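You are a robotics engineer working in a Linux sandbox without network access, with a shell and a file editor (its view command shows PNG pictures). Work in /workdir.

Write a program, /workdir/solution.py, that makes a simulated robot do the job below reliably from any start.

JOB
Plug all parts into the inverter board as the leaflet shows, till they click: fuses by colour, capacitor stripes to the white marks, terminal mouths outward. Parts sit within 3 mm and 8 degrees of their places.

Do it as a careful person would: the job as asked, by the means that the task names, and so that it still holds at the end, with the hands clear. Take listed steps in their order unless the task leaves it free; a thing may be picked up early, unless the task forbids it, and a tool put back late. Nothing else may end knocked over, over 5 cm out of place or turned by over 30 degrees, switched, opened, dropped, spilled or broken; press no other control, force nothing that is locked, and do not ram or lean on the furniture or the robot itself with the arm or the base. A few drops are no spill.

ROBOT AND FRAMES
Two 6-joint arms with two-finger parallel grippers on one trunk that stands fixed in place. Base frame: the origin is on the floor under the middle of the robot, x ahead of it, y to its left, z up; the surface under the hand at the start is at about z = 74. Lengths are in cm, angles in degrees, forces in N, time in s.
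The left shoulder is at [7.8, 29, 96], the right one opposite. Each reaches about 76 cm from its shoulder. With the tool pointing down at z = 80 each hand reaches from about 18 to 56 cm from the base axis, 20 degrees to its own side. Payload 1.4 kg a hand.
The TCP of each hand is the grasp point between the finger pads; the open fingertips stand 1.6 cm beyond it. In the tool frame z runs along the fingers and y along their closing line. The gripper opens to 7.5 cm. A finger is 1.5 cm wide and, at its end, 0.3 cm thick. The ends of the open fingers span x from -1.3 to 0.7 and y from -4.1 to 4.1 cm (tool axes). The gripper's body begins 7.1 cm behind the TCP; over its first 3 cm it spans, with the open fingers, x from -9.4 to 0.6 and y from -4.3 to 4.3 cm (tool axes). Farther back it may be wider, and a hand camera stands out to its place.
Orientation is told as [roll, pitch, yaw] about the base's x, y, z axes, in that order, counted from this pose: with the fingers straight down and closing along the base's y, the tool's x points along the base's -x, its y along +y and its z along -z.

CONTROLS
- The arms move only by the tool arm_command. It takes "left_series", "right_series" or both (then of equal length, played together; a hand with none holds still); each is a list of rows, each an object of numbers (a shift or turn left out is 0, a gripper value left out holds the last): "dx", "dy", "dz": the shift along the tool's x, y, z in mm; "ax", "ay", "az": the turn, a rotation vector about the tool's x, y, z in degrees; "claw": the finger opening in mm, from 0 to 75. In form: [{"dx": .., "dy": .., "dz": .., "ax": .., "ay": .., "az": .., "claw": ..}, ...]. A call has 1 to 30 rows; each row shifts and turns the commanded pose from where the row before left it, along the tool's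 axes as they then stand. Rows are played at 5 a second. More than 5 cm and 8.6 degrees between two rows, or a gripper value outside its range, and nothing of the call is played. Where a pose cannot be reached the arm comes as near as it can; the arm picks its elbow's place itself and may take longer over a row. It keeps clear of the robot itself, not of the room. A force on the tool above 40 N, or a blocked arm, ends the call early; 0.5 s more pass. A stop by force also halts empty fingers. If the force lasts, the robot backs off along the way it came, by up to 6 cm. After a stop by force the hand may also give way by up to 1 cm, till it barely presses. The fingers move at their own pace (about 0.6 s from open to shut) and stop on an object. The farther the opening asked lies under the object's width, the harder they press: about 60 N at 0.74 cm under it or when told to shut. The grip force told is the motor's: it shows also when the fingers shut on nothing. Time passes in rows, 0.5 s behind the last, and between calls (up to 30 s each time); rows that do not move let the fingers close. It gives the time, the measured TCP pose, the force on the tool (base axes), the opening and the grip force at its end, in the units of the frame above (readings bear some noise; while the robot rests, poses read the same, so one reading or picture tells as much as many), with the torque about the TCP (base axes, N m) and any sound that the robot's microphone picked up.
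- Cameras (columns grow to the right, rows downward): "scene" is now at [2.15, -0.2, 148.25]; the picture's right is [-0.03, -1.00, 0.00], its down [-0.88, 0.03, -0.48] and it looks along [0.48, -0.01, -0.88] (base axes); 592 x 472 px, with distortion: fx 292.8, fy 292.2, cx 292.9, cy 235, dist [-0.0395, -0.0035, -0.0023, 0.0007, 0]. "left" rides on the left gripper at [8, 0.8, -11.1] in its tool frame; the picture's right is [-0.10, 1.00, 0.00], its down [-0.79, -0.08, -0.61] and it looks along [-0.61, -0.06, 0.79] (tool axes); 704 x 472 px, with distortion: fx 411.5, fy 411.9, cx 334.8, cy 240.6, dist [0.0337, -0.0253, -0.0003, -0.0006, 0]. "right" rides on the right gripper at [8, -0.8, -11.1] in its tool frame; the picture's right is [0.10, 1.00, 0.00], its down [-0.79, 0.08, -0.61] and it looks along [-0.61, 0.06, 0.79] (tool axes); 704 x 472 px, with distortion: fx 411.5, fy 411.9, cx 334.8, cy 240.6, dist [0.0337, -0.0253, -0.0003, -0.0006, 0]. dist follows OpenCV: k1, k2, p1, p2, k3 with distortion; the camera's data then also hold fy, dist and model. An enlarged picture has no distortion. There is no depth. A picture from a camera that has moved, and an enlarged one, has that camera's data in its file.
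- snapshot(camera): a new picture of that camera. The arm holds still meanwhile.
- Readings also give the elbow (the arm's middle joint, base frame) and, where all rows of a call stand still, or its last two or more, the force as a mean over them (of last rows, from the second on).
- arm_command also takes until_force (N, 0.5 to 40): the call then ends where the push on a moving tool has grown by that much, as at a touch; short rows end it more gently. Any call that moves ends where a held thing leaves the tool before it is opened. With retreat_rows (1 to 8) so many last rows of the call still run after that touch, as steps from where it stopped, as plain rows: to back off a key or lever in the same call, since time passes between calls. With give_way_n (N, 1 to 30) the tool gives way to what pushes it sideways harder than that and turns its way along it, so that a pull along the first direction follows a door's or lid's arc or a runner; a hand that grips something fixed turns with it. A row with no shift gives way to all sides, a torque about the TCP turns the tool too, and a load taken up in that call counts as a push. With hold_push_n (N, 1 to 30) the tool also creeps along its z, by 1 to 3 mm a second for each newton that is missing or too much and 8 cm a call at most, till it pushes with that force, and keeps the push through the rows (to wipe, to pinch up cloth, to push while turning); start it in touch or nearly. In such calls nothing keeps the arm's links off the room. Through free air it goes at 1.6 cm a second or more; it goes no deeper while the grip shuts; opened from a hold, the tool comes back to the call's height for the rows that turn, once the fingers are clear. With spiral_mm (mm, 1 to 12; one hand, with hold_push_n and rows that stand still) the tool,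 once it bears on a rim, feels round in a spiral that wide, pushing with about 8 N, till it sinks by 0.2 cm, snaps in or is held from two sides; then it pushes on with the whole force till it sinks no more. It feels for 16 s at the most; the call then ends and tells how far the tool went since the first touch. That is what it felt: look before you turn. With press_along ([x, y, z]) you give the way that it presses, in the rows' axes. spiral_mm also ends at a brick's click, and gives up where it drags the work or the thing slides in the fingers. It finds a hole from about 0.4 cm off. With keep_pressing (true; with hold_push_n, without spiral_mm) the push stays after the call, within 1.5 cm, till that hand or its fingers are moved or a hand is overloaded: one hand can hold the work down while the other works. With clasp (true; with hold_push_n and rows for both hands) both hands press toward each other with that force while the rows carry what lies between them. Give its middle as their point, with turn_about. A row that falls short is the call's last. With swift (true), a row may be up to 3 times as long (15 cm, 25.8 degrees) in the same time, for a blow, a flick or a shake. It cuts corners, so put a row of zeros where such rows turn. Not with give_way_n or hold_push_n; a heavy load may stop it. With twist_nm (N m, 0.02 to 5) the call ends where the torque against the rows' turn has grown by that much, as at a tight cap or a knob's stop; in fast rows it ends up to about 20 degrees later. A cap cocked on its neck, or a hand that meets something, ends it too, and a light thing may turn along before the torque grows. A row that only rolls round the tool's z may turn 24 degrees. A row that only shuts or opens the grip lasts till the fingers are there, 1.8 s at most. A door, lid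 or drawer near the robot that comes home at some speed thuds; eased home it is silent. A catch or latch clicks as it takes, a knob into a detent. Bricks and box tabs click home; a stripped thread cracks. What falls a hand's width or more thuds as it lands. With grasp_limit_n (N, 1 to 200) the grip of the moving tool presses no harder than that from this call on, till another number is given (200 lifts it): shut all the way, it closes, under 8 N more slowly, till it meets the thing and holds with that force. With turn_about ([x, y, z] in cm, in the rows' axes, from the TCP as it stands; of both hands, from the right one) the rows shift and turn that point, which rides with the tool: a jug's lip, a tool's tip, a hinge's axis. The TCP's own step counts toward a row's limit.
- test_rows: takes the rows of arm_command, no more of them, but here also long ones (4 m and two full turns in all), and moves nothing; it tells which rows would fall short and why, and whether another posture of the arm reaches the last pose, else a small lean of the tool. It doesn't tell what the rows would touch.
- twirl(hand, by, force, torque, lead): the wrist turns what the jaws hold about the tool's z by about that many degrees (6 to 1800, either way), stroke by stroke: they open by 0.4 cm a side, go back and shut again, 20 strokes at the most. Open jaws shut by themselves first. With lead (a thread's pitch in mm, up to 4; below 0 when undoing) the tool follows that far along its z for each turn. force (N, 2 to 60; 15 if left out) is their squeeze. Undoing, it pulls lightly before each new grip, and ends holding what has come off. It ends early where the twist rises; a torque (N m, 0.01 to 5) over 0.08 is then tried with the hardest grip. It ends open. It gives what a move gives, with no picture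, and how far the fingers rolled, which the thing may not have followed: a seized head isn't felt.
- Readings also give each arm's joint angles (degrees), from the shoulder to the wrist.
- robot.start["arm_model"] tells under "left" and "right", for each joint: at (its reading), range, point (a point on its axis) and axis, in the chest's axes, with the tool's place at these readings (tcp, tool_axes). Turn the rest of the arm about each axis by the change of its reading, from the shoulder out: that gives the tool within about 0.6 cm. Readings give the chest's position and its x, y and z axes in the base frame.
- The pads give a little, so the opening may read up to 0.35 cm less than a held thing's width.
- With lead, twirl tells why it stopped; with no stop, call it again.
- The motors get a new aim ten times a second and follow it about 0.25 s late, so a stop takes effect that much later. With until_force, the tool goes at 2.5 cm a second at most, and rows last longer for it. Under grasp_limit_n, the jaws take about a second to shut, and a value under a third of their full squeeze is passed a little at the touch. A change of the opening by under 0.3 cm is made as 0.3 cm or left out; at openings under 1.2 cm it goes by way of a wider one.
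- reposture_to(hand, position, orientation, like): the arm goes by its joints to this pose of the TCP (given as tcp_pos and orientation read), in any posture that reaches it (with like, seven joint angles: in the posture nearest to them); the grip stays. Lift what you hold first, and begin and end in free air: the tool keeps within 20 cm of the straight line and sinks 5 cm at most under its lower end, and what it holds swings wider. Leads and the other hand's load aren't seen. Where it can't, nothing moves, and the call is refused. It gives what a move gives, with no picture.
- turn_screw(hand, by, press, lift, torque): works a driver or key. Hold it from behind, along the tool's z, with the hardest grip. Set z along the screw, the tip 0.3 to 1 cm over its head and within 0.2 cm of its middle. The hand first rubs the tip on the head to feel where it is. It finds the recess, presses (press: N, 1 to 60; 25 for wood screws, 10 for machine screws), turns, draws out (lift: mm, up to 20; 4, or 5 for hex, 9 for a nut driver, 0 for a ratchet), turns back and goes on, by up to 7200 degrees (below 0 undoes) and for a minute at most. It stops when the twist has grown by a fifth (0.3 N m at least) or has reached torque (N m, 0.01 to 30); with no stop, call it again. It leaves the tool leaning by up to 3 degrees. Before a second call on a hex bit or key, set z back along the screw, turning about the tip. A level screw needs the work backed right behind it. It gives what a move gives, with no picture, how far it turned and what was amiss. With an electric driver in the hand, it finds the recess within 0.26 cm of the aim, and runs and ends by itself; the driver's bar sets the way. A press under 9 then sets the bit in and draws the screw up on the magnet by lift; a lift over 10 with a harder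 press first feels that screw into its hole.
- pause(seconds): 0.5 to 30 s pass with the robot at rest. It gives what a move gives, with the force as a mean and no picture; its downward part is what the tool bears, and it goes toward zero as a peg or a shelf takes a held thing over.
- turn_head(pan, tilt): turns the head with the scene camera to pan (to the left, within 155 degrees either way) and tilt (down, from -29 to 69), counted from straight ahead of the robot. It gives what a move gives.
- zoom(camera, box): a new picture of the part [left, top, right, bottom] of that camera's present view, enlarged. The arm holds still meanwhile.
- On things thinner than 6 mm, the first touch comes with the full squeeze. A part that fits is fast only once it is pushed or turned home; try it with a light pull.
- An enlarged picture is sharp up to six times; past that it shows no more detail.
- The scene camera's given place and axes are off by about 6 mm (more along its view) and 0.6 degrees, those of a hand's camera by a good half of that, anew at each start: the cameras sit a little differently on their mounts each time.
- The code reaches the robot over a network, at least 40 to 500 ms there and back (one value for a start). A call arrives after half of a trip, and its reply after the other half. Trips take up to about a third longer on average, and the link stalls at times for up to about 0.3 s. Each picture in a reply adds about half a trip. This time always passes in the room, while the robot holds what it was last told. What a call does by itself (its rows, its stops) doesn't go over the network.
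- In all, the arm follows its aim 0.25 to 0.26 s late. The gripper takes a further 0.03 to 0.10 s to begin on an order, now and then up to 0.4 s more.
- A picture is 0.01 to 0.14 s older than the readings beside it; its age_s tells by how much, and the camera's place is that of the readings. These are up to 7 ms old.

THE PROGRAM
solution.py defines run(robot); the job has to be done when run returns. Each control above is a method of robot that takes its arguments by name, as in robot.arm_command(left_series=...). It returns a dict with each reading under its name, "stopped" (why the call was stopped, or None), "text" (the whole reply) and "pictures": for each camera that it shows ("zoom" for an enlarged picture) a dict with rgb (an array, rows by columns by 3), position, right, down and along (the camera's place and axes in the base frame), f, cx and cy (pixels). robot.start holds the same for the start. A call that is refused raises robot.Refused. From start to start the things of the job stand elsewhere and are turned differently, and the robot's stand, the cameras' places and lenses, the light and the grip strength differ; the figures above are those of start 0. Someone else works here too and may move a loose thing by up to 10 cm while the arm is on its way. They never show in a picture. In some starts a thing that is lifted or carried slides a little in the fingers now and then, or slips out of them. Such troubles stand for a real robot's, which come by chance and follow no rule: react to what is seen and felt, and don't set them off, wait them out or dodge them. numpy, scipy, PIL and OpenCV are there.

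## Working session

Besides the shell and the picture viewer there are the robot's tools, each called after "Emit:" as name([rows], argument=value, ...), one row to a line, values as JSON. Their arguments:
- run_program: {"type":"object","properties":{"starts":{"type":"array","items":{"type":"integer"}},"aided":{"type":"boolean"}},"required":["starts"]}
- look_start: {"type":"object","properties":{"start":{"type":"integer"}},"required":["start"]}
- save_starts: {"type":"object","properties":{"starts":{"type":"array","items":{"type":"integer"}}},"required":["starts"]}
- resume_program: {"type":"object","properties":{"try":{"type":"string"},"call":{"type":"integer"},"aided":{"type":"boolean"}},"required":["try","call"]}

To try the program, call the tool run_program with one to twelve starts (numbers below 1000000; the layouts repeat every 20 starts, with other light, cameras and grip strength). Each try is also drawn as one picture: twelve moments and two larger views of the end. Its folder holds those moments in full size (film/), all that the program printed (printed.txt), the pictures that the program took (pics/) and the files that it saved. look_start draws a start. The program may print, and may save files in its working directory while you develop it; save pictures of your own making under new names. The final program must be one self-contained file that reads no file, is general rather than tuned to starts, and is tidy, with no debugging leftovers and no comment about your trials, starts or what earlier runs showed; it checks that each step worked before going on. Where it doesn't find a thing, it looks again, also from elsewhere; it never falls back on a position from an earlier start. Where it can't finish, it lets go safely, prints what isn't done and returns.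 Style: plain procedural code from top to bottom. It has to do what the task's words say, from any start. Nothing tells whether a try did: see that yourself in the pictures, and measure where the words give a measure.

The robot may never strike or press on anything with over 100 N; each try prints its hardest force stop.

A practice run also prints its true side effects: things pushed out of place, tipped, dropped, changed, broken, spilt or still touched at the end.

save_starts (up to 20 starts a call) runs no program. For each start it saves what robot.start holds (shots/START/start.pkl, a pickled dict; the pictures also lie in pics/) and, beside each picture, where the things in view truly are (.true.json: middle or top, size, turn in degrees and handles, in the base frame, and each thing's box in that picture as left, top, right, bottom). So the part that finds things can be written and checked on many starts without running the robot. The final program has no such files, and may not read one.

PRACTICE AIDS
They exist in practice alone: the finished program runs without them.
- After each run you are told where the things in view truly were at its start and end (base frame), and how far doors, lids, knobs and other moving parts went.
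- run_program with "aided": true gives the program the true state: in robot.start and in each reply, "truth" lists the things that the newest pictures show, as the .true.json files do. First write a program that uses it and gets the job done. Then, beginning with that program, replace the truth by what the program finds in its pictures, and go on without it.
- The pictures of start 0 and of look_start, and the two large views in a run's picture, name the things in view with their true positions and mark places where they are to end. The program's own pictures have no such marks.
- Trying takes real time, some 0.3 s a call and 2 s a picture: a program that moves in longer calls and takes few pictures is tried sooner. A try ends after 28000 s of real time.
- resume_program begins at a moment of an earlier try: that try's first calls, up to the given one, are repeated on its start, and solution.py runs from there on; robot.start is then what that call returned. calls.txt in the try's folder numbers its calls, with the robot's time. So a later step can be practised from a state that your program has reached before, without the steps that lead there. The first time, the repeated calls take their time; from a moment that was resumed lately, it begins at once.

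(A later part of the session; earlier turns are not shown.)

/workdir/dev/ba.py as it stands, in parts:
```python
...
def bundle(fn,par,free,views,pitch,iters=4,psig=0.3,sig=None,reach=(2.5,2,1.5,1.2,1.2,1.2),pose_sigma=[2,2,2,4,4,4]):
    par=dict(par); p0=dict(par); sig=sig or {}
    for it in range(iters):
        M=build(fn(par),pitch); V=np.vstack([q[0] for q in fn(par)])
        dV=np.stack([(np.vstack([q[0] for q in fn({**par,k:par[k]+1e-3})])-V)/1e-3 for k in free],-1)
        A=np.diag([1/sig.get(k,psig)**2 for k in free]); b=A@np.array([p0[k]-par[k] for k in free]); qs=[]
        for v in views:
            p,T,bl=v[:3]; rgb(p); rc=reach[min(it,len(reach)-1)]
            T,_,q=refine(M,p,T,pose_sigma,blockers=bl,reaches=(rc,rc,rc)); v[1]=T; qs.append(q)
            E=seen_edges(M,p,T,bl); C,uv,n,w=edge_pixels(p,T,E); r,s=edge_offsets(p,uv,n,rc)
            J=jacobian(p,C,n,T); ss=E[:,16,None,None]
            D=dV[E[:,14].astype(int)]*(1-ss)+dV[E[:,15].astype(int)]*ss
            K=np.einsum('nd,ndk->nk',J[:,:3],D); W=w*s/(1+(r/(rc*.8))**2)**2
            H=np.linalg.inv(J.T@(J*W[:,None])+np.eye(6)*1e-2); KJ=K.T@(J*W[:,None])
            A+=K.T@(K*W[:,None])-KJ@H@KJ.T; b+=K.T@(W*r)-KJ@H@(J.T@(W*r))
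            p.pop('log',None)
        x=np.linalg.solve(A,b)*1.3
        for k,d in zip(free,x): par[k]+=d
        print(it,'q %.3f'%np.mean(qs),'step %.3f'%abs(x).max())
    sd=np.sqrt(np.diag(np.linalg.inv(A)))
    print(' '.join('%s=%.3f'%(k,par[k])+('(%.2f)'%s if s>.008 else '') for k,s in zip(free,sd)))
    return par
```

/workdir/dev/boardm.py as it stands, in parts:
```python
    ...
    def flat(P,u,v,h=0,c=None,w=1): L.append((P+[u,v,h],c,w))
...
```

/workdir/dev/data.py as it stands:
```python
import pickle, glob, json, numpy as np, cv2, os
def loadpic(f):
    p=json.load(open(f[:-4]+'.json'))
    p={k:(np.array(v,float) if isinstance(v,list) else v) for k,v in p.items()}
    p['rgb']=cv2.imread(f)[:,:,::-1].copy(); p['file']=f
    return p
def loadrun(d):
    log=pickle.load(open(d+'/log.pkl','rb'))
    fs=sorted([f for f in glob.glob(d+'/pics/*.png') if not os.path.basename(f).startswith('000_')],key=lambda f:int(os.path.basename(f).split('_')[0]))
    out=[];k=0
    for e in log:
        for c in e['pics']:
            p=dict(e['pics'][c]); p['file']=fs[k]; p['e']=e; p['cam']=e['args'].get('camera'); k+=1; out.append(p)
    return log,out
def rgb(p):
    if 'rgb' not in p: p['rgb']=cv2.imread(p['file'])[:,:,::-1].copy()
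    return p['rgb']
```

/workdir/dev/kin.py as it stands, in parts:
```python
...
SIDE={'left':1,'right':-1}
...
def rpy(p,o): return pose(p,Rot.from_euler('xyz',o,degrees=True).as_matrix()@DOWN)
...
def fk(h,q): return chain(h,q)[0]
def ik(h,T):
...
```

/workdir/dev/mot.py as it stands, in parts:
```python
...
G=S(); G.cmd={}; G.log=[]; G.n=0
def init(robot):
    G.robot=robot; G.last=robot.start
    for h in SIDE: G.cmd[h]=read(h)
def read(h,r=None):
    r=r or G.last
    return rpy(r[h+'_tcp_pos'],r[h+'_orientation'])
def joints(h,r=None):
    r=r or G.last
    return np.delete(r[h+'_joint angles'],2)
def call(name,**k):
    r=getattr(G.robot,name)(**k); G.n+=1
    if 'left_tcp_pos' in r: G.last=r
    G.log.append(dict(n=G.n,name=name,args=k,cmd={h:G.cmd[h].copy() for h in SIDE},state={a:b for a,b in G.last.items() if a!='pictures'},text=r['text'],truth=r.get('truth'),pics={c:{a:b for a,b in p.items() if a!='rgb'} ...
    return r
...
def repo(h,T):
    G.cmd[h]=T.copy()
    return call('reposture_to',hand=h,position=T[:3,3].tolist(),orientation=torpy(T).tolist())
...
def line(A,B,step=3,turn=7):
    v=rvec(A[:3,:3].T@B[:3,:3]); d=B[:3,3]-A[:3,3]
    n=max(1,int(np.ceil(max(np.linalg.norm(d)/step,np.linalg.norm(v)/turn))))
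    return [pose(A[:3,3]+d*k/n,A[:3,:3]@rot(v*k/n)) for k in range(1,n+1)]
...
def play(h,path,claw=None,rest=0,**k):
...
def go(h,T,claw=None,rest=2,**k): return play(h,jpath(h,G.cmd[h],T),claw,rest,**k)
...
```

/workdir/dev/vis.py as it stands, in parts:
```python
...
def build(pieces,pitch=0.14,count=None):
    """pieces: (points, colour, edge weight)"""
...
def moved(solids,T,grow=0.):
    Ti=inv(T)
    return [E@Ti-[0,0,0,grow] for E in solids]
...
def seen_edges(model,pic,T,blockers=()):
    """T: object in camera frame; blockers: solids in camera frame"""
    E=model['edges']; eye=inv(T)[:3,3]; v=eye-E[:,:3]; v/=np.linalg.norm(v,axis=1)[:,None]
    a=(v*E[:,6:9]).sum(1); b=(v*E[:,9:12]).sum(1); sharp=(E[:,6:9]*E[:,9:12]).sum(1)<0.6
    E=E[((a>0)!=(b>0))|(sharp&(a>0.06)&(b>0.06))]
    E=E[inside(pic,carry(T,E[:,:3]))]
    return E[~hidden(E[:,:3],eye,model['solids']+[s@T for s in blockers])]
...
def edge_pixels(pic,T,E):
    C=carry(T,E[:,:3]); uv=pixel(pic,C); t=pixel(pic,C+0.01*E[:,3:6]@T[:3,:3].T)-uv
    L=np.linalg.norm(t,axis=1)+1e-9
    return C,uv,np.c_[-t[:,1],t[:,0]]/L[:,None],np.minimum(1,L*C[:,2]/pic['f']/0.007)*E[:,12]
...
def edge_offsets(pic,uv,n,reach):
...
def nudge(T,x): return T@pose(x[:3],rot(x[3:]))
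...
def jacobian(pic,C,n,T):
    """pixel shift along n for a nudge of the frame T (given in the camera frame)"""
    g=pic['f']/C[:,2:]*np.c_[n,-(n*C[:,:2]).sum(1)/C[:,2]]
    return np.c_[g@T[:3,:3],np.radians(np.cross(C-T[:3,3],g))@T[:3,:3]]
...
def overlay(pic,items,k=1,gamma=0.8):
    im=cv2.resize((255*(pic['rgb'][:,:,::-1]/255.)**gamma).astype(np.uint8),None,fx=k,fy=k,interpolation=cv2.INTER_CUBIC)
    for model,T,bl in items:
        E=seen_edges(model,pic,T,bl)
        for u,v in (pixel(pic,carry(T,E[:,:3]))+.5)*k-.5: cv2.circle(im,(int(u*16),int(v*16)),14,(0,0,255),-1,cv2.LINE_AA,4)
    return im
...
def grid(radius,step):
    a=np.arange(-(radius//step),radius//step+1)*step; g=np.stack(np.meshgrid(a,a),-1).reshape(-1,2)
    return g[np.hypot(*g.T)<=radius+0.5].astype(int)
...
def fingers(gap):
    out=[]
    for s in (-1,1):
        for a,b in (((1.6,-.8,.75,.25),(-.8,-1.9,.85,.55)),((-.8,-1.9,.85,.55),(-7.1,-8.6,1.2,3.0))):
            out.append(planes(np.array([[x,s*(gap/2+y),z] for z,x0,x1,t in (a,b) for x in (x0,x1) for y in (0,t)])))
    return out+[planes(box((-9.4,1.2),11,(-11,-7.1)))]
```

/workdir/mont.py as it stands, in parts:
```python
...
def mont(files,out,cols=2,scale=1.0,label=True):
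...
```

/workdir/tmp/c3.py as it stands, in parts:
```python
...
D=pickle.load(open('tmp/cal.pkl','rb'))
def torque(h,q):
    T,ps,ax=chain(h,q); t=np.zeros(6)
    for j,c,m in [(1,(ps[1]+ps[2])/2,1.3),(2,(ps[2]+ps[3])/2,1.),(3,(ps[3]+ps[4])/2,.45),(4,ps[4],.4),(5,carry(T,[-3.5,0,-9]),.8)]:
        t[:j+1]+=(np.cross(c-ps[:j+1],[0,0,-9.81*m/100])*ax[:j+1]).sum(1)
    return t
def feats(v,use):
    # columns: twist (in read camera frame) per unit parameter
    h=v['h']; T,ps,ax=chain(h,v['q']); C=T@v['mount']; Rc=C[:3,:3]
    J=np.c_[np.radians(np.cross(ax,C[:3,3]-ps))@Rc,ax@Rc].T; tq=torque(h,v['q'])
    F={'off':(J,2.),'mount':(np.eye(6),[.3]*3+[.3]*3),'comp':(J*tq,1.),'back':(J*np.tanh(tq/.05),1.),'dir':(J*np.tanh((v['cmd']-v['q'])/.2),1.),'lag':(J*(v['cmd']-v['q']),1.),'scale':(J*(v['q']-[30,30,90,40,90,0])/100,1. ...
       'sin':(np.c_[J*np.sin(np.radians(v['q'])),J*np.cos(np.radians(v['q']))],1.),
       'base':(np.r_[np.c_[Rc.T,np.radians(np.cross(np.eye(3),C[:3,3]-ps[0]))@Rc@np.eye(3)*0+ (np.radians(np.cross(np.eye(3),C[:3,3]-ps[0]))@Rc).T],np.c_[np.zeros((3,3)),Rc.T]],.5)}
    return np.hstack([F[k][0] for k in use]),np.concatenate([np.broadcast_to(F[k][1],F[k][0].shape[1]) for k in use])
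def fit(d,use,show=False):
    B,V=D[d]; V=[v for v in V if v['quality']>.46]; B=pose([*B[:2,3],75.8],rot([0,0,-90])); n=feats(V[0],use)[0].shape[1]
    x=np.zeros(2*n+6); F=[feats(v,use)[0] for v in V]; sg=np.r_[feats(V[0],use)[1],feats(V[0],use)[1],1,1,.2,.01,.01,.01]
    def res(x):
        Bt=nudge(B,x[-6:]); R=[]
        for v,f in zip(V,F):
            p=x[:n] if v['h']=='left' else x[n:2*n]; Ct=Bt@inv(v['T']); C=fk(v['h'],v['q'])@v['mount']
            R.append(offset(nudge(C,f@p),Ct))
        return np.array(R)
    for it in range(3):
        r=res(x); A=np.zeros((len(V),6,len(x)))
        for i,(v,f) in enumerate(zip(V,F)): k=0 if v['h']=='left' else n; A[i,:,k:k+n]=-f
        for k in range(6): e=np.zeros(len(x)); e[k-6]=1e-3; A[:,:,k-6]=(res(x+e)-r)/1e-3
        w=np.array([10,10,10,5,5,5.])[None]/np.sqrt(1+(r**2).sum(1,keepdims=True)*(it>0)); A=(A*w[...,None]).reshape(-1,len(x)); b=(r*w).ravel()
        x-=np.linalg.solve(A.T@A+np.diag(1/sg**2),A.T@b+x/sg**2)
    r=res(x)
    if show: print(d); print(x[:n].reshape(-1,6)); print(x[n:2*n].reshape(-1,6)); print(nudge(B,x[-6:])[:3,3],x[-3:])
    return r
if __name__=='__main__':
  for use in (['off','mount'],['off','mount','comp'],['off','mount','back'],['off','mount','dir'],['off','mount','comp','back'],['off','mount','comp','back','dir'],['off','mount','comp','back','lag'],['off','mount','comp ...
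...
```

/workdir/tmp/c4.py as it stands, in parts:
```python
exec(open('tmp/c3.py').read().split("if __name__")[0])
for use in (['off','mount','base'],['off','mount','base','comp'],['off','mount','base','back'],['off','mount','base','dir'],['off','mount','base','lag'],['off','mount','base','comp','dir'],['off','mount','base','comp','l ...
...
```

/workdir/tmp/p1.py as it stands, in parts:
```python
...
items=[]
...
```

View /workdir/tmp/m.png

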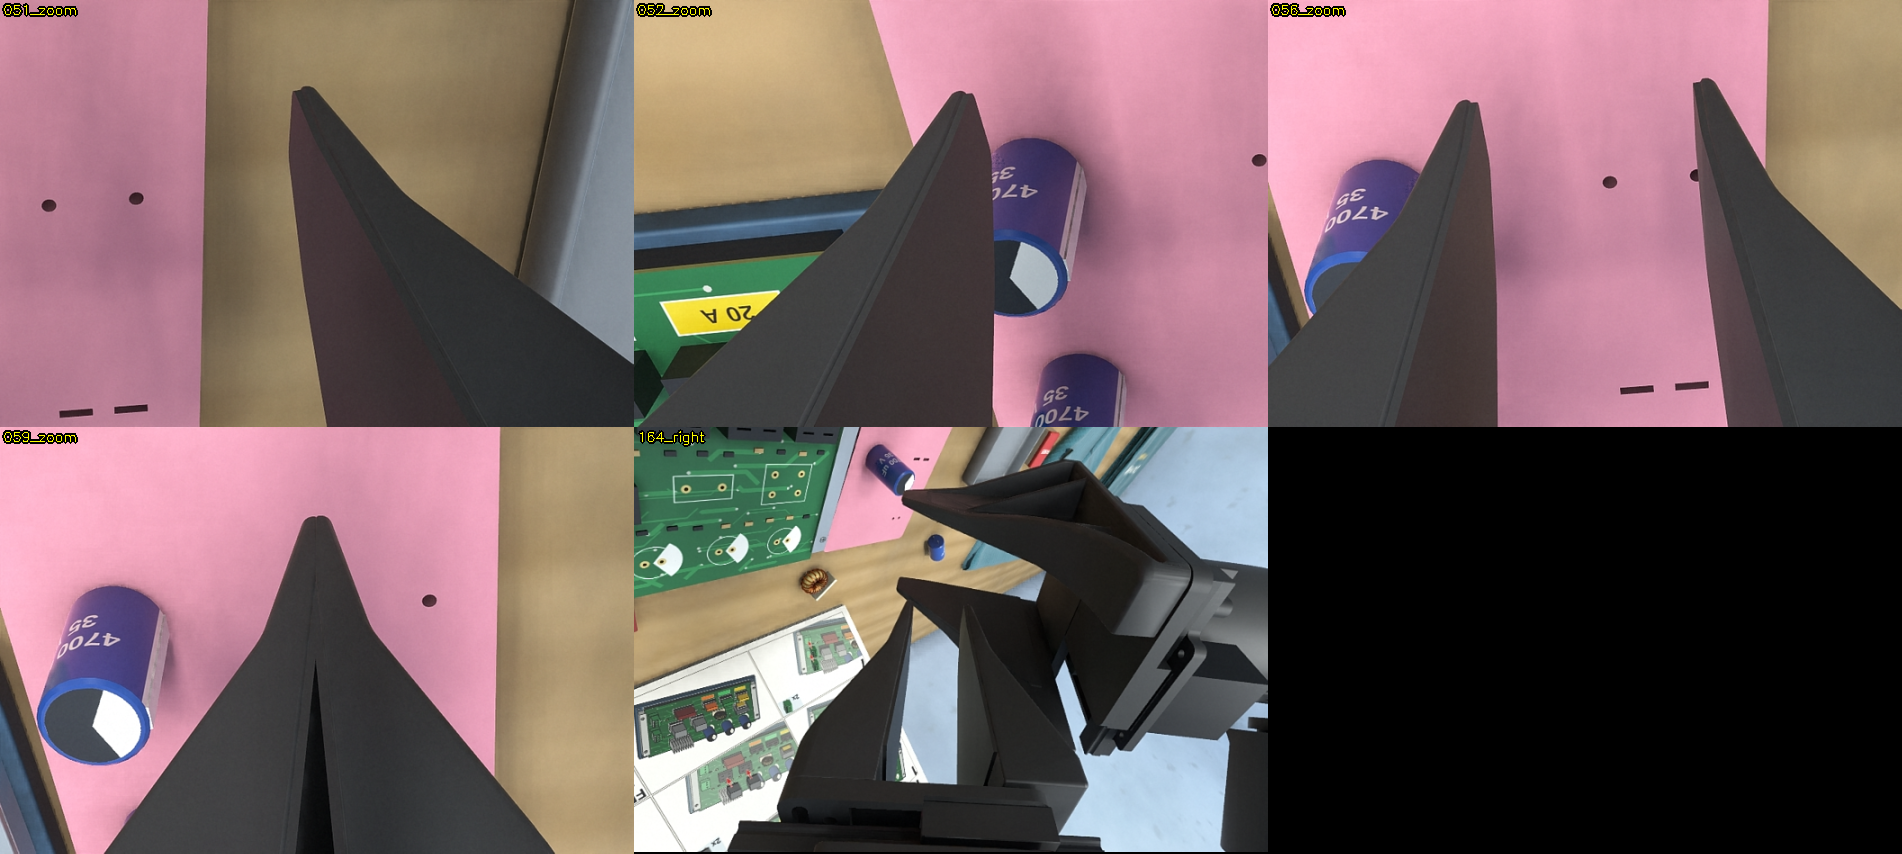

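```bash
cd /workdir; cat > tmp/f1.py <<'E'
exec(open('tmp/c3.py').read().split("if __name__")[0].replace("    return r\n","    return (r,x,n) if show is None else r\n"))
sys.path.insert(0,'.'); from mont import mont; from mot import read
use=['off','mount','base','comp','dir']
FP=dict(z0=1.6,f0=.3,b0=-.3,i0=0,t0=.2,z1=-.9,f1=.5,b1=-1.5,i1=0.02,t1=.55,z2=-4,f2=.6,b2=-4,i2=.15,t2=1.7,z3=-6.6,f3=.6,b3=-7.5,i3=.3,t3=2.7)
def fpieces(p,gap):
    S=[[[p[a+k],y,p['z'+k]] for a in 'fb' for y in (gap/2+p['i'+k],gap/2+p['t'+k])] for k in '0123']
    return [(np.array(S[k]+S[k+1])*[1,s,1],None,1) for s in(-1,1) for k in range(3)]
views=[]
for d in D:
    r,x,n=fit(d,use,None); log,P=loadrun(d); X={'left':x[:n],'right':x[n:2*n]}
    def cam(h,e):
        m=[v for v in D[d][1] if v['h']==h]; m=m[0]['mount']; tool=read(h,e['state']); v=dict(h=h,q=ik(h,tool),cmd=ik(h,e['cmd'][h]),mount=m)
        f=feats(v,use)[0]; C=nudge(tool@m,f@X[h]); return C,nudge(m,X[h][6:12])
    for p in P[2:]:
        h=p['cam']
        if h=='scene': continue
        e=p['e']; C,M=cam(h,e)
        if e['cmd'][h][2,3]==86: views.append([p,inv(M),e['state'][h+'_finger_gap'],.1,(d,h)])
        elif any(p is q for q in P[-12:]) and h=='right':
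            C2,M2=cam('left',e); views.append([p,inv(C)@C2@inv(M2),e['state']['left_finger_gap'],.1,(d,'x')])
par=dict(FP); free=[k for k in par if k not in('z2','z3')]
groups={v[4]:np.zeros(6) for v in views}; keys=list(groups)
for it,rc in enumerate((6,5,4,3,2,2,1.5,1.5)):
    n=len(free); N=n+6*len(keys); sg=np.r_[np.full(n,.5),np.tile([.08,.08,.08,.15,.15,.15],len(keys))]
    A=np.diag(1/sg**2); b=-A@np.r_[[par[k]-FP[k] for k in free],np.concatenate([groups[k] for k in keys])]; cache={}; qs=[]
    for p,T0,gap,_,key in views:
        g=round(gap,1); rgb(p)
        if g not in cache:
            V=np.vstack([q[0] for q in fpieces(par,g)]); cache[g]=build(fpieces(par,g),.1),np.stack([(np.vstack([q[0] for q in fpieces({**par,k:par[k]+1e-3},g)])-V)/1e-3 for k in free],-1)
        M,dV=cache[g]; T=nudge(T0,groups[key]); bl=moved(fingers(2.)[:4],T0*0+views[0][1]*0+inv(D[key[0]][1][-1]['mount']),.2) if key[1]=='x' else ()
        E=seen_edges(M,p,T,bl); E=E[(abs(E[:,5])>.3)|(E[:,2]>1.2)]
        C,uv,nn,w=edge_pixels(p,T,E); k=rc*(1 if 'dist' in p else 2); r,s=edge_offsets(p,uv,nn,k); J=jacobian(p,C,nn,T); ss=E[:,16,None,None]
        K=np.zeros((len(E),N)); K[:,:n]=np.einsum('nd,ndk->nk',J[:,:3],dV[E[:,14].astype(int)]*(1-ss)+dV[E[:,15].astype(int)]*ss); i=n+6*keys.index(key); K[:,i:i+6]=J
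        W=w*s/(1+(r/(k*.8))**2)**2/k**2*.3; A+=K.T@(K*W[:,None]); b+=K.T@(W*r); p.pop('log'); qs.append((w*s*np.exp(-.5*r**2)).sum()/w.sum())
    x=np.linalg.solve(A,b)
    for k,dd in zip(free,x): par[k]+=dd
    for j,k in enumerate(keys): groups[k]+=x[n+6*j:n+6*j+6]
print(np.mean(qs),' '.join('%s=%.2f'%kv for kv in par.items()))
for k in keys: print(k,groups[k])
pickle.dump(par,open('tmp/fpar.pkl','wb'))
xs=[v for v in views if v[4][1]=='x']
mont([overlay(v[0],[(build(fpieces(par,v[2]),.1),nudge(v[1],groups[v[4]]),())],1,.6) for v in [views[1],views[4],views[6],views[3],xs[2],xs[3]]],'tmp/m.png',3,.9)
E
time python3 tmp/f1.py
```

```text
0.27705249126186127 z0=1.49 f0=0.54 b0=-0.73 i0=-0.02 t0=0.26 z1=-1.33 f1=0.68 b1=-2.61 i1=-0.01 t1=0.63 z2=-4.00 f2=0.73 b2=-4.20 i2=0.12 t2=1.72 z3=-6.60 f3=0.69 b3=-7.39 i3=0.31 t3=2.72
('runs/007_start0', 'left') [-0.1  -0.01 -0.06  0.02  0.02 -0.07]
('runs/007_start0', 'right') [ 0.02  0.   -0.02 -0.07  0.01 -0.1 ]
('runs/007_start0', 'x') [-0.05  0.07 -0.05 -0.14 -0.03  0.04]
('runs/007_start1', 'left') [-0.08  0.02 -0.01  0.07  0.01  0.03]
('runs/007_start1', 'right') [ 0.02  0.06 -0.04 -0.15  0.01 -0.17]
('runs/007_start1', 'x') [-0.01  0.02  0.14 -0.11 -0.02  0.04]
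('runs/007_start2', 'left') [-0.04  0.07 -0.01  0.13  0.03  0.04]
('runs/007_start2', 'right') [ 0.08  0.03 -0.03 -0.12  0.02 -0.2 ]
('runs/007_start2', 'x') [-0.    0.02  0.07 -0.16 -0.05  0.05]
('runs/007_start20', 'left') [ 0.06 -0.07 -0.03  0.23 -0.01 -0.03]
('runs/007_start20', 'right') [ 0.14 -0.03 -0.01 -0.02  0.03 -0.03]
('runs/007_start20', 'x') [-0.04 -0.04  0.    0.03  0.04  0.05]
real	0m17.026s
user	0m26.336s
sys	0m2.308s
```

View /workdir/tmp/m.png

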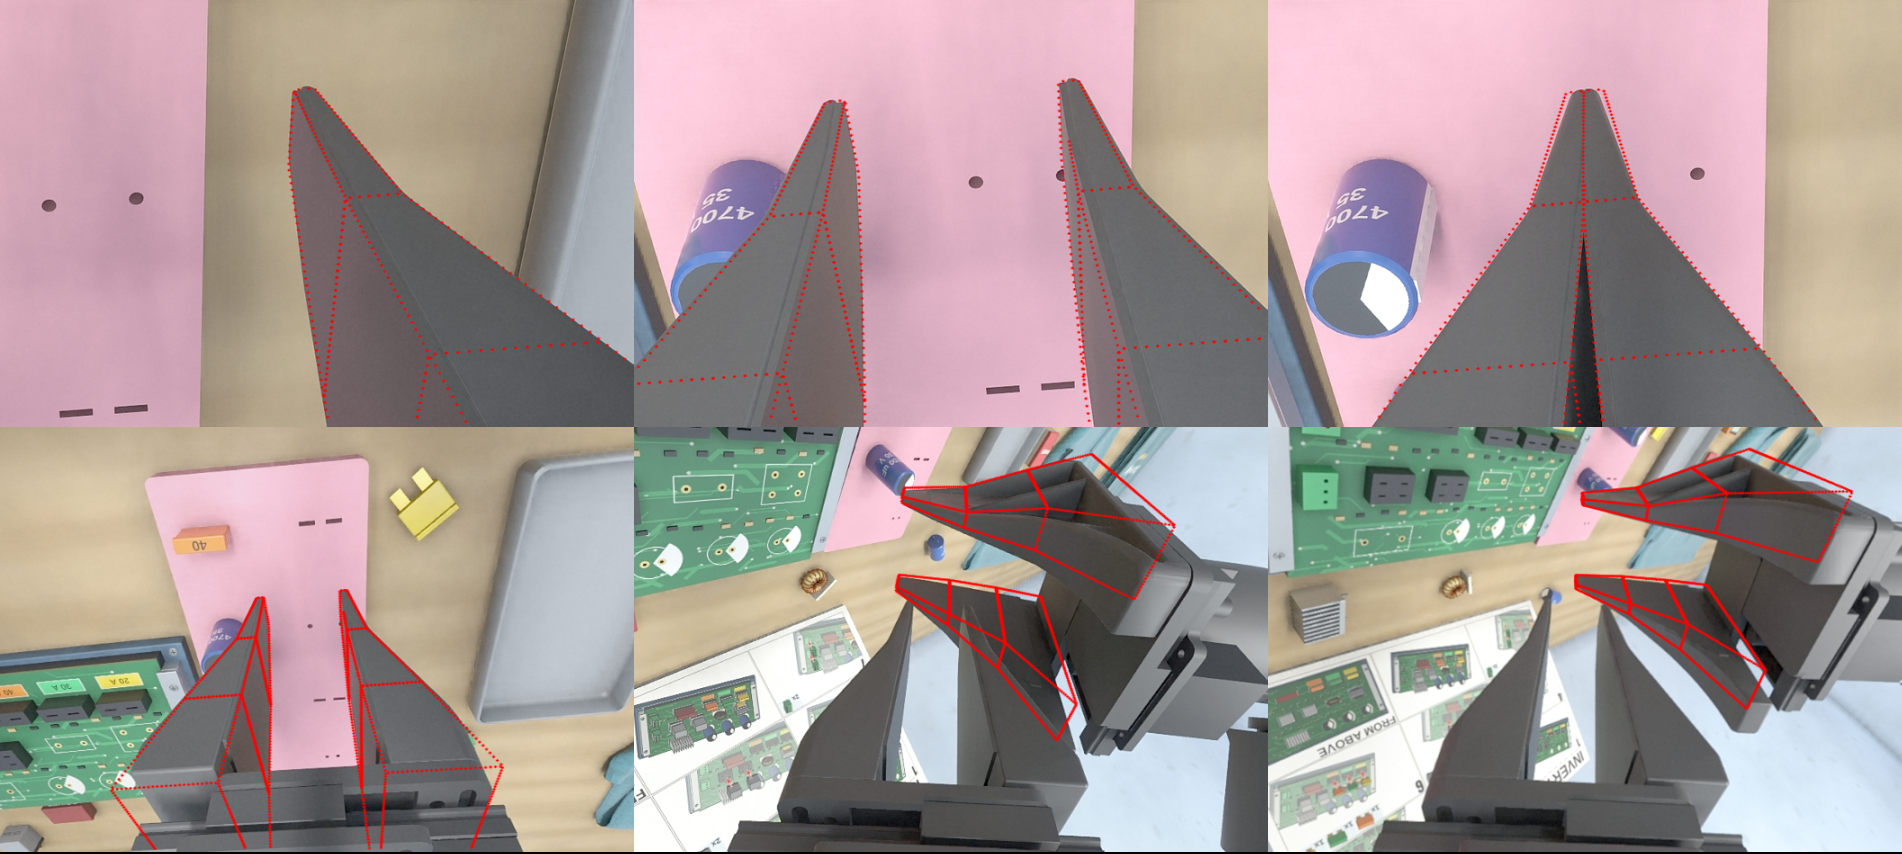

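```bash
cd /workdir
cat > tmp/l1.py <<'E'
exec(open('tmp/c3.py').read().split("if __name__")[0])
import matplotlib; matplotlib.use('Agg'); import matplotlib.pyplot as plt
f,ax=plt.subplots(2,3,figsize=(15,8))
for d in D:
  for h,m in(('left','o'),('right','x')):
    V=[v for v in D[d][1] if v['h']==h]; L=np.array([v['cmd']-v['q'] for v in V]); t=np.array([torque(h,v['q']) for v in V]); q=np.array([v['q'] for v in V]); t[:,0]=q[:,0]
    for j in range(6): ax.flat[j].plot(t[:,j],L[:,j],m); ax.flat[j].grid(True)
plt.tight_layout(); plt.savefig('tmp/m.png',dpi=80)
E
python3 tmp/l1.py
```

```text
Traceback (most recent call last):
  File "/workdir/tmp/l1.py", line 2, in <module>
    import matplotlib; matplotlib.use('Agg'); import matplotlib.pyplot as plt
    ^^^^^^^^^^^^^^^^^
ModuleNotFoundError: No module named 'matplotlib'
```

View /workdir/tmp/m.png

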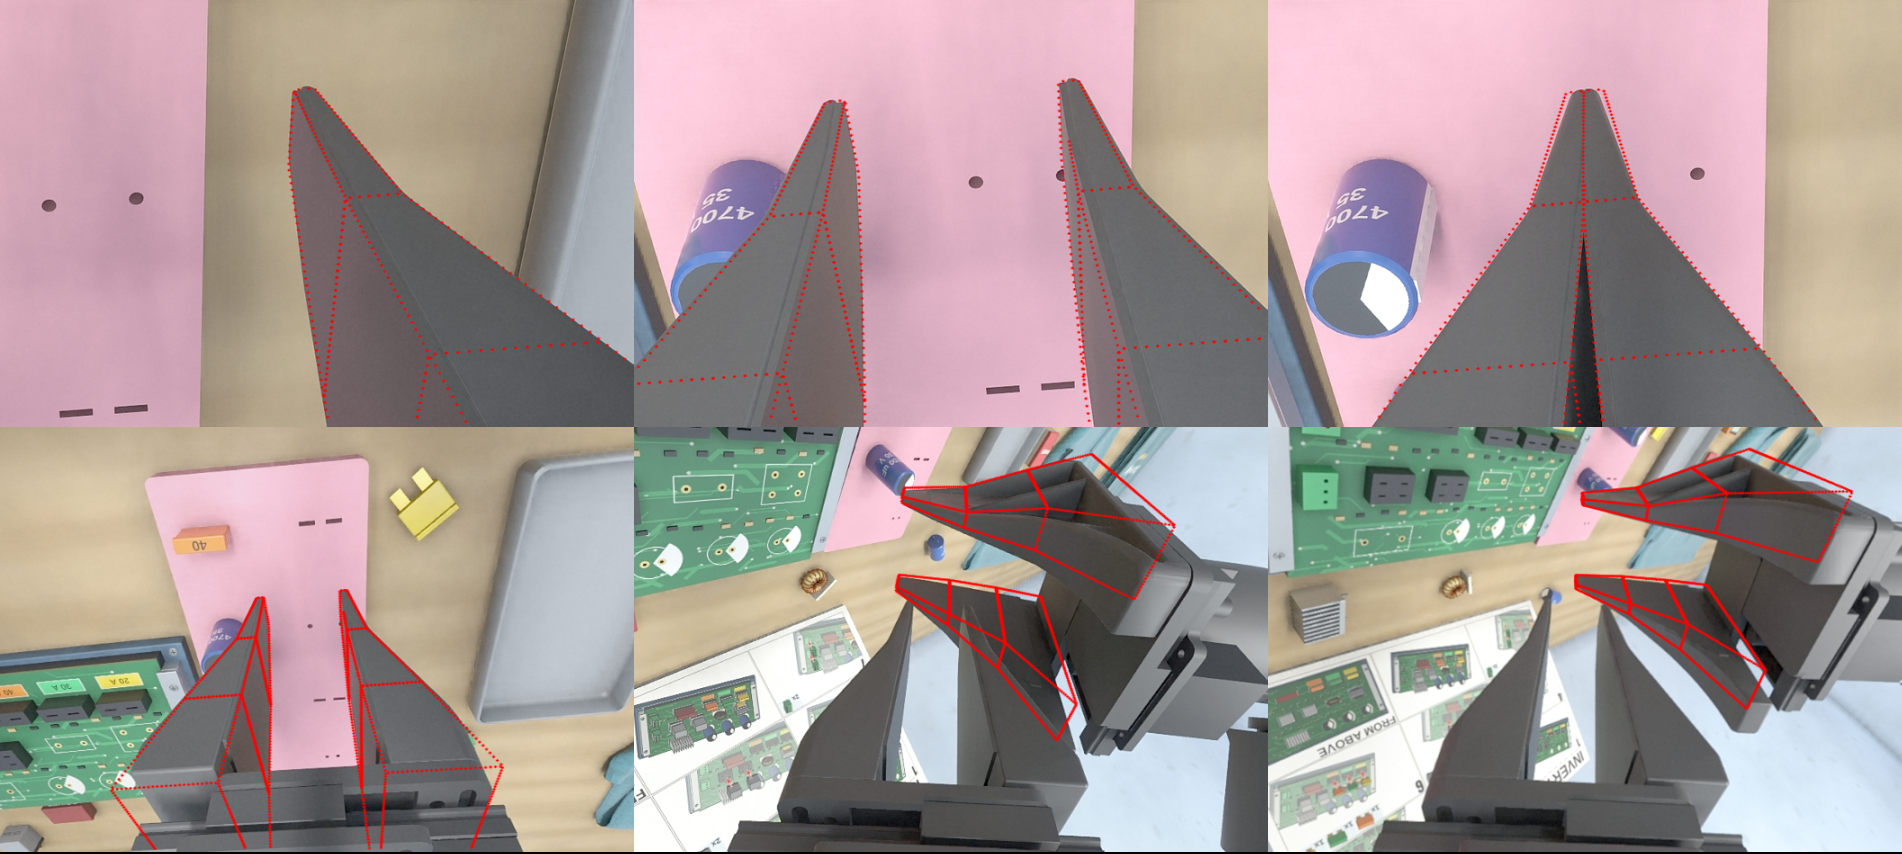

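```bash
cd /workdir; cat > dev/plot.py <<'E'
import numpy as np, cv2
COL=[(200,0,0),(0,0,220),(0,150,0),(0,140,220),(160,0,160),(140,140,0),(0,0,0),(120,120,120)]
def plot(series,title='',lines=True,W=420,H=300):
    im=np.full((H,W,3),255,np.uint8); A=np.vstack([np.c_[x,y] for x,y in series]); lo,hi=A.min(0),A.max(0); pad=(hi-lo)*.06+1e-6; lo=lo-pad; hi=hi+pad
    px=lambda P:((P-lo)/(hi-lo)*[W,-H]+[0,H]).astype(int)
    for k in (0,1):
        st=10**np.floor(np.log10((hi[k]-lo[k])/3)); st*=5 if (hi[k]-lo[k])/st>16 else 2 if (hi[k]-lo[k])/st>8 else 1
        for v in np.arange(np.ceil(lo[k]/st),hi[k]/st)*st:
            a,b=lo.copy(),hi.copy(); a[k]=b[k]=v; cv2.line(im,px(a),px(b),(225,225,225)); cv2.putText(im,'%g'%round(v,6),np.clip(px(a)+[1,-2],0,[W,H-2]),0,.35,(0,0,0))
    for i,(x,y) in enumerate(series):
        P=px(np.c_[x,y])
        if lines: cv2.polylines(im,[P.astype(np.int32)],False,COL[i%8],1,cv2.LINE_AA)
        for p in P: cv2.circle(im,p,2,COL[i%8],-1)
    cv2.putText(im,title,(40,14),0,.45,(0,0,0)); cv2.rectangle(im,(0,0),(W-1,H-1),(0,0,0)); return im
E
cat > solution.py <<'E'
import sys,time; sys.path.insert(0,'/workdir/dev')
from mot import *
def run(robot):
    init(robot); out=[]
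    call('turn_head',pan=150,tilt=0)
    for h,T in (('left',rpy([42,8,86],[0,0,-90])),('right',rpy([33,-15,86],[0,0,0]))):
        repo(h,T); q0=ik(h,T); seq=np.r_[0,-2,np.arange(-1.8,1.5,.15),np.arange(1.35,-1.6,-.15),[1.5,-1.5,1.5,1.6,1.7,1.8,1.9,2.,2.05,2.1,2.15,2.2,2.25,2.3,2.3,2.3,1,-1,.5,-.5,0]]
        for d in seq:
            q=q0+d*np.array([.6,1.2,-1.4,1,1,1]); r=play(h,[fk(h,q)],rest=0); out.append((h,q-q0,ik(h,read(h))-q0,joints(h)-q0,r[h+'_ft_force'],r['clock']))
        repo(h,rpy([18,52*SIDE[h],100],[0,0,60*SIDE[h]]))
    pickle.dump(out,open('hy.pkl','wb'))
E
```

```text
(no output)
```

Emit:
run_program(starts=[0,1])

```text
start 0: the program ran to its end; ended at 131 s after 135 calls; force stops 0; side effects: none; picture: runs/008_start0/film.png
truly, at the start (base frame, cm): smoothing capacitor middle [55.0, 34.1, 75.2], turned -141.0 degrees; smoothing capacitor middle [33.4, 14.5, 77.0], turned -91.0 degrees; smoothing capacitor middle [40.6, 14.3, 77.0], turned -91.0 degrees; heat sink middle [60.8, -27.9, 75.2], turned 28.0 degrees; drive transformer middle [71.3, -32.7, 75.5], turned -133.0 degrees; ring choke middle [56.0, 12.3, 74.8], turned -39.0 degrees; changeover relay middle [58.8, -15.0, 75.0], turned -89.0 degrees; changeover relay middle [34.6, -32.2, 76.6], turned -94.0 degrees; blade fuse middle [26.3, 27.7, 74.4], turned 128.0 degrees; blade fuse middle [49.1, 32.9, 74.4], turned -65.0 degrees; blade fuse middle [26.2, 14.6, 75.9], turned -91.0 degrees; driver module middle [54.3, -7.4, 74.6], turned -89.0 degrees; terminal plug middle [41.8, -32.6, 75.9], turned -94.0 degrees; terminal plug middle [24.6, -10.0, 74.8], turned -144.0 degrees; parts holder middle [37.1, 17.8, 74.7], turned -91.0 degrees; parts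 holder middle [38.4, -29.0, 74.7], turned -94.0 degrees
truly, at the end (base frame, cm): smoothing capacitor middle [33.4, 14.5, 77.0], turned -91.0 degrees; smoothing capacitor middle [40.6, 14.3, 77.0], turned -91.0 degrees; heat sink middle [60.8, -27.9, 75.2], turned 28.0 degrees; drive transformer middle [71.3, -32.7, 75.5], turned -133.0 degrees; ring choke middle [56.0, 12.3, 74.8], turned -39.0 degrees; changeover relay middle [58.8, -15.0, 75.0], turned -89.0 degrees; blade fuse middle [26.3, 27.7, 74.4], turned 128.0 degrees; blade fuse middle [49.1, 32.9, 74.4], turned -65.0 degrees; blade fuse middle [26.2, 14.6, 75.9], turned -91.0 degrees; terminal plug middle [24.6, -10.0, 74.8], turned -144.0 degrees; tray middle [34.5, 39.0, 75.1], turned -90.0 degrees; parts holder middle [38.4, -29.0, 74.7], turned -94.0 degrees

start 1: the program crashed; ended at 3 s after 2 calls; force stops 0; side effects: none; picture: runs/008_start1/film.png
truly, at the start (base frame, cm): smoothing capacitor middle [65.2, 32.8, 75.2], turned 64.0 degrees; smoothing capacitor middle [34.7, 24.3, 77.0], turned -92.0 degrees; smoothing capacitor middle [41.9, 24.1, 77.0], turned -92.0 degrees; heat sink middle [56.2, -5.1, 75.2], turned 2.0 degrees; drive transformer middle [61.8, -21.5, 75.5], turned 130.0 degrees; ring choke middle [57.1, 10.2, 74.8], turned 21.0 degrees; changeover relay middle [25.5, -4.2, 75.0], turned 6.0 degrees; changeover relay middle [28.8, 7.7, 75.0], turned 64.0 degrees; blade fuse middle [34.8, 37.4, 74.4], turned 166.0 degrees; blade fuse middle [48.5, 44.7, 74.4], turned -22.0 degrees; blade fuse middle [27.5, 24.5, 75.9], turned -92.0 degrees; driver module middle [27.4, 16.4, 74.6], turned 36.0 degrees; terminal plug middle [44.4,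 -20.9, 75.9], turned -90.0 degrees; terminal plug middle [30.0, -20.8, 75.9], turned -90.0 degrees; parts holder middle [38.4, 27.6, 74.7], turned -92.0 degrees; parts holder middle [40.9, -17.5, 74.7], turned -90.0 degrees
truly, at the end (base frame, cm): smoothing capacitor middle [65.2, 32.8, 75.2], turned 64.0 degrees; smoothing capacitor middle [34.7, 24.3, 77.0], turned -92.0 degrees; smoothing capacitor middle [41.9, 24.1, 77.0], turned -92.0 degrees; heat sink middle [56.2, -5.1, 75.2], turned 2.0 degrees; drive transformer middle [61.8, -21.5, 75.5], turned 130.0 degrees; ring choke middle [57.1, 10.2, 74.8], turned 21.0 degrees; changeover relay middle [25.5, -4.2, 75.0], turned 6.0 degrees; changeover relay middle [28.8, 7.7, 75.0], turned 64.0 degrees; blade fuse middle [34.8, 37.4, 74.4], turned 166.0 degrees; blade fuse middle [48.5, 44.7, 74.4], turned -22.0 degrees; blade fuse middle [27.5, 24.5, 75.9], turned -92.0 degrees; driver module middle [27.4, 16.4, 74.6], turned 36.0 degrees; terminal plug middle [44.4, -20.9, 75.9], turned -90.0 degrees; terminal plug middle [30.0, -20.8, 75.9], turned -90.0 degrees; parts holder middle [38.4, 27.6, 74.7], turned -92.0 degrees; parts holder middle [40.9, -17.5, 74.7], turned -90.0 degrees
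Traceback (most recent call last):
  File "solution.py", line 7, in run
    repo(h,T); q0=ik(h,T); seq=np.r_[0,-2,np.arange(-1.8,1.5,.15),np.arange(1.35,-1.6,-.15),[1.5,-1.5,1.5,1.6,1.7,1.8,1.9,2.,2.05,2.1,2.15,2.2,2.25,2.3,2.3,2.3,1,-1,.5,-.5,0]]
    ~~~~^^^^^
  File "/workdir/dev/mot.py", line 22, in repo
    return call('reposture_to',hand=h,position=T[:3,3].tolist(),orientation=torpy(T).tolist())
  File "/workdir/dev/mot.py", line 15, in call
    r=getattr(G.robot,name)(**k); G.n+=1
Refused: it found no way there; nothing moved
```

```bash
cd /workdir; cat > tmp/l1.py <<'E'
import sys; sys.path.insert(0,'dev'); sys.path.insert(0,'.')
from plot import *; from mont import mont; import pickle,glob
S=[]
for f in sorted(glob.glob('runs/008_*/hy.pkl')):
    o=pickle.load(open(f,'rb'))
    for h in('left','right'): S.append((np.array([e[1] for e in o if e[0]==h]),np.array([e[2] for e in o if e[0]==h])))
print(np.diff([e[5] for e in o])[:10])
mont([plot([(c[:,j],q[:,j]) for c,q in S],'j%d read vs cmd'%j,W=500,H=400) for j in range(6)],'tmp/m.png',3)
E
rm tmp/m.png; python3 tmp/l1.py
```

```text
[0.9 1.  0.9 0.9 1.  0.9 0.9 1.  0.9 0.9]
```

View /workdir/tmp/m.png

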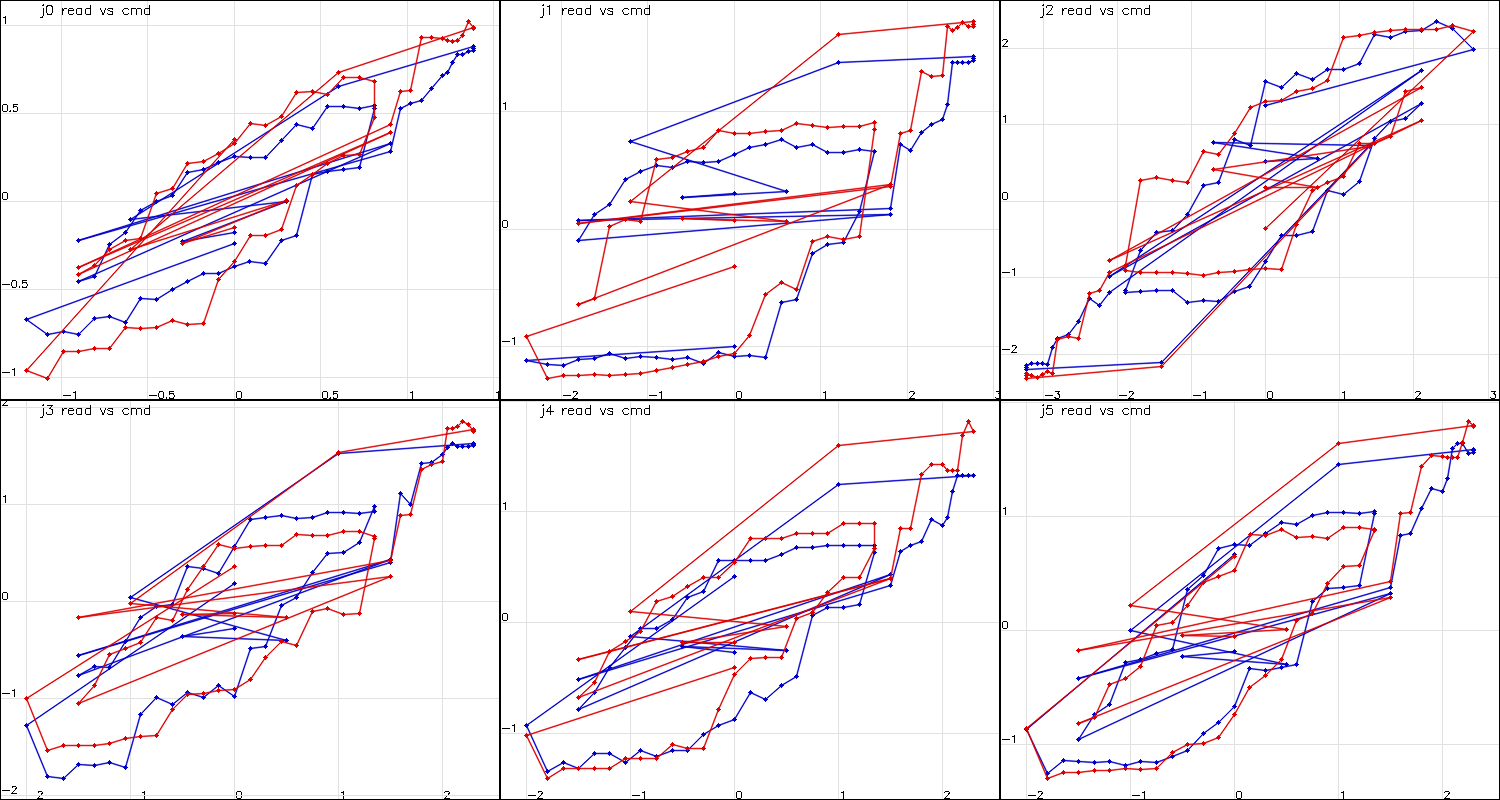

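```bash
cd /workdir; grep -n "tilt" tmp/p1.py | head -8; python3 -c "
import pickle;p=pickle.load(open('tmp/ppar.pkl','rb'))
for k,v in p.items(): print(k,' '.join('%s=%.2f'%kv for kv in v.items()))"
cat > tmp/l1.py <<'E'
exec(open('tmp/c3.py').read().split("if __name__")[0])
sys.path.insert(0,'.')
from plot import *; from mont import mont
S=[]
for d in D:
  for h in SIDE:
    V=[v for v in D[d][1] if v['h']==h]; L=np.array([v['cmd']-v['q'] for v in V]); t=np.array([torque(h,v['q']) for v in V]); q=np.array([v['q'] for v in V]); t[:,0]=q[:,0]; S.append((t,L))
mont([plot([(t[:,j],L[:,j]) for t,L in S],'j%d lag vs torque'%j,False) for j in range(6)],'tmp/m.png',3)
E
rm tmp/m.png; python3 tmp/l1.py
```

```text
14:    if q['tilt']<40:
19:    else: Rs=[rot([0,0,q['yaw']+a])@rot([b*q['tilt'],0,0]) for a in (0,) for b in (-1,1)]
34:for k,v in views.items(): print(k,' '.join('%d:%.2f'%(x[4],x[3]) for x in v if x[0]['q']['tilt']>40))
smoothing capacitor r=1.26 h=4.00 ch=0.11 rt=1.06 sa=0.66 sw=0.22 s0=0.07 s1=3.88 px=0.48 pl=0.71 pr=0.05
changeover relay bw=2.74 bt=2.01 bh=0.54 w=2.73 t=1.99 h=3.26 pw=0.47 pl=0.80 px=0.80 py=0.50
blade fuse w=2.85 t=0.68 bh=1.84 hw=2.90 ht=0.87 h=2.15 pw=0.76 pl=1.11 px=0.80
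driver module w=4.40 t=1.11 h=2.78 a0=-1.83 a1=0.37 b0=1.11 b1=1.79 pl=0.73
terminal plug w=1.56 t=2.35 h=1.85 s0=0.30 s1=0.78 sl=2.12 mw=0.53 m0=0.47 m1=1.18 mp=0.76 sr=0.24 sx=-0.20 px=-0.30 py=0.76 pl=0.86 pr=0.06
heat sink w=4.60 t=2.36 bh=0.48 h=3.38 f=0.18 px=1.60 pl=0.81 pr=0.05
drive transformer w=3.60 t=1.57 c0=0.04 h=2.94 fw=2.44 ft=2.97 f0=0.28 f1=0.63 g0=2.34 g1=2.52 tw=2.24 tt=2.89 c=0.30 yw=1.53 yt=2.14 rw=3.39 r0=0.87 r1=1.35 px=1.11 py=0.78 pl=0.85 pr=0.05
ring choke w=3.40 t=1.53 h=0.39 R=1.12 r=0.41 z=1.95 px=1.11 pl=0.74 pr=0.04
```

View /workdir/tmp/m.png

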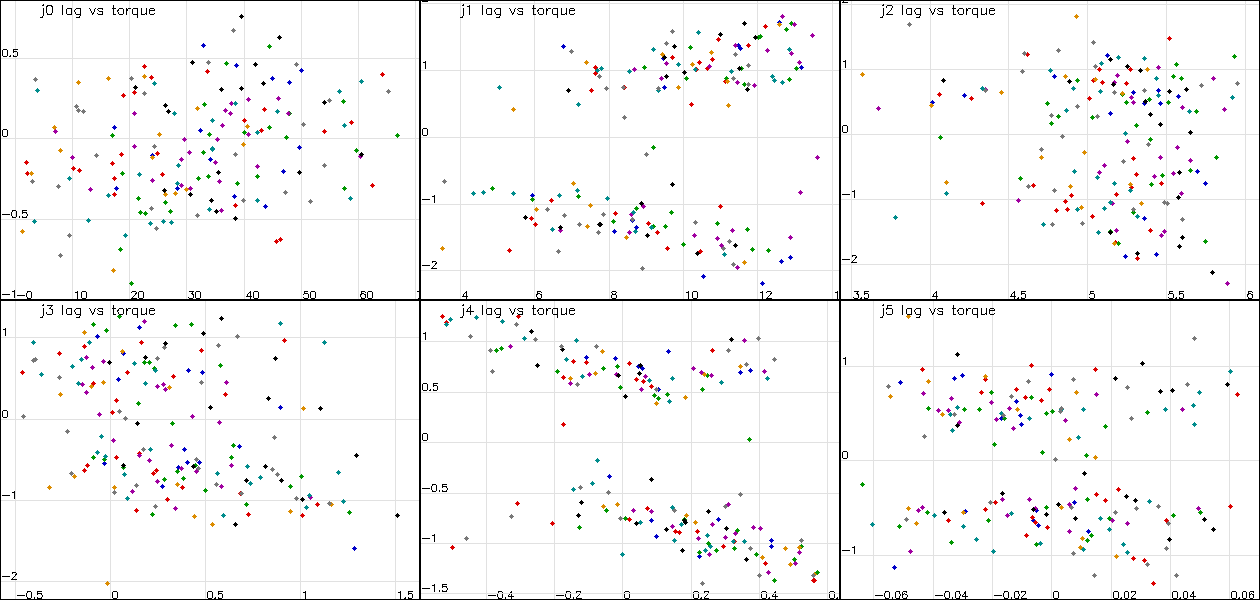

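```bash
cd /workdir; cat > solution.py <<'E'
import sys,time; sys.path.insert(0,'/workdir/dev')
from mot import *
def run(robot):
    init(robot); out=[]; rng=np.random.default_rng(1)
    for h in SIDE: repo(h,rpy([18,52*SIDE[h],100],[0,0,60*SIDE[h]]))
    b=np.array([.45,1.2,1.1,.7,.7,.65]); s=np.array([1,1,1,-1,1,1.])
    for h,T in (('left',rpy([42,8,88],[0,0,-90])),):
        go(h,T); q0=ik(h,T)
        for mode in [('run',1.,1),('run',1.,3),('run',2.,2),('run',2.,5),('run',4.,4),('run',4.,10),('ease',3.,8),('dith',2.,10),('dith',2.,20),('dith2',1.6,20)]:
          for k in range(10):
            e=rng.uniform(-.4,.4,6); t=q0+e; kind,d,n=mode
            if kind=='run': Q=[t-s*(d+b)]*2+[t-s*(d-b)]+[t+s*(b-d*(1-(i+1)/n)) for i in range(n)]
            if kind=='ease': Q=[t-s*(d+b)]*2+[t-s*(d-b)]+[t+s*(b-d*(1-(i+1)/n)**2) for i in range(n)]
            if kind=='dith': Q=[t+s*b*(-1)**i*(.9+(d-.9)*(1-i/(n-1)))*1.3 for i in range(n)]+[t]
            if kind=='dith2': Q=[t+s*b*(-1)**(i//2)*(.7+(d-.7)*(1-i/(n-1))) for i in range(n)]+[t]
            P=[]; A=G.cmd[h]
            for q in Q: P+=line(A,fk(h,q),4.5,8.4); A=P[-1]
            r=play(h,P,rest=2); out.append((mode,e,ik(h,read(h))-t,joints(h)-t,read(h)[:3,3]-fk(h,t)[:3,3]))
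    call('turn_head',pan=150,tilt=0)
    pickle.dump(out,open('hy.pkl','wb'))
E
cat > tmp/l1.py <<'E'
import pickle,glob,numpy as np,sys
np.set_printoptions(precision=2,suppress=True,linewidth=200)
for f in sorted(glob.glob('runs/%s_*/hy.pkl'%sys.argv[1])):
    o=pickle.load(open(f,'rb')); print(f)
    for m in dict.fromkeys(e[0] for e in o):
        E=np.array([(e[2]+e[3])/2 for e in o if e[0]==m]); X=np.array([e[4] for e in o if e[0]==m])*10
        print('%-18s'%(m,),E.mean(0),E.std(0),X.std(0))
E
```

```text
(no output)
```

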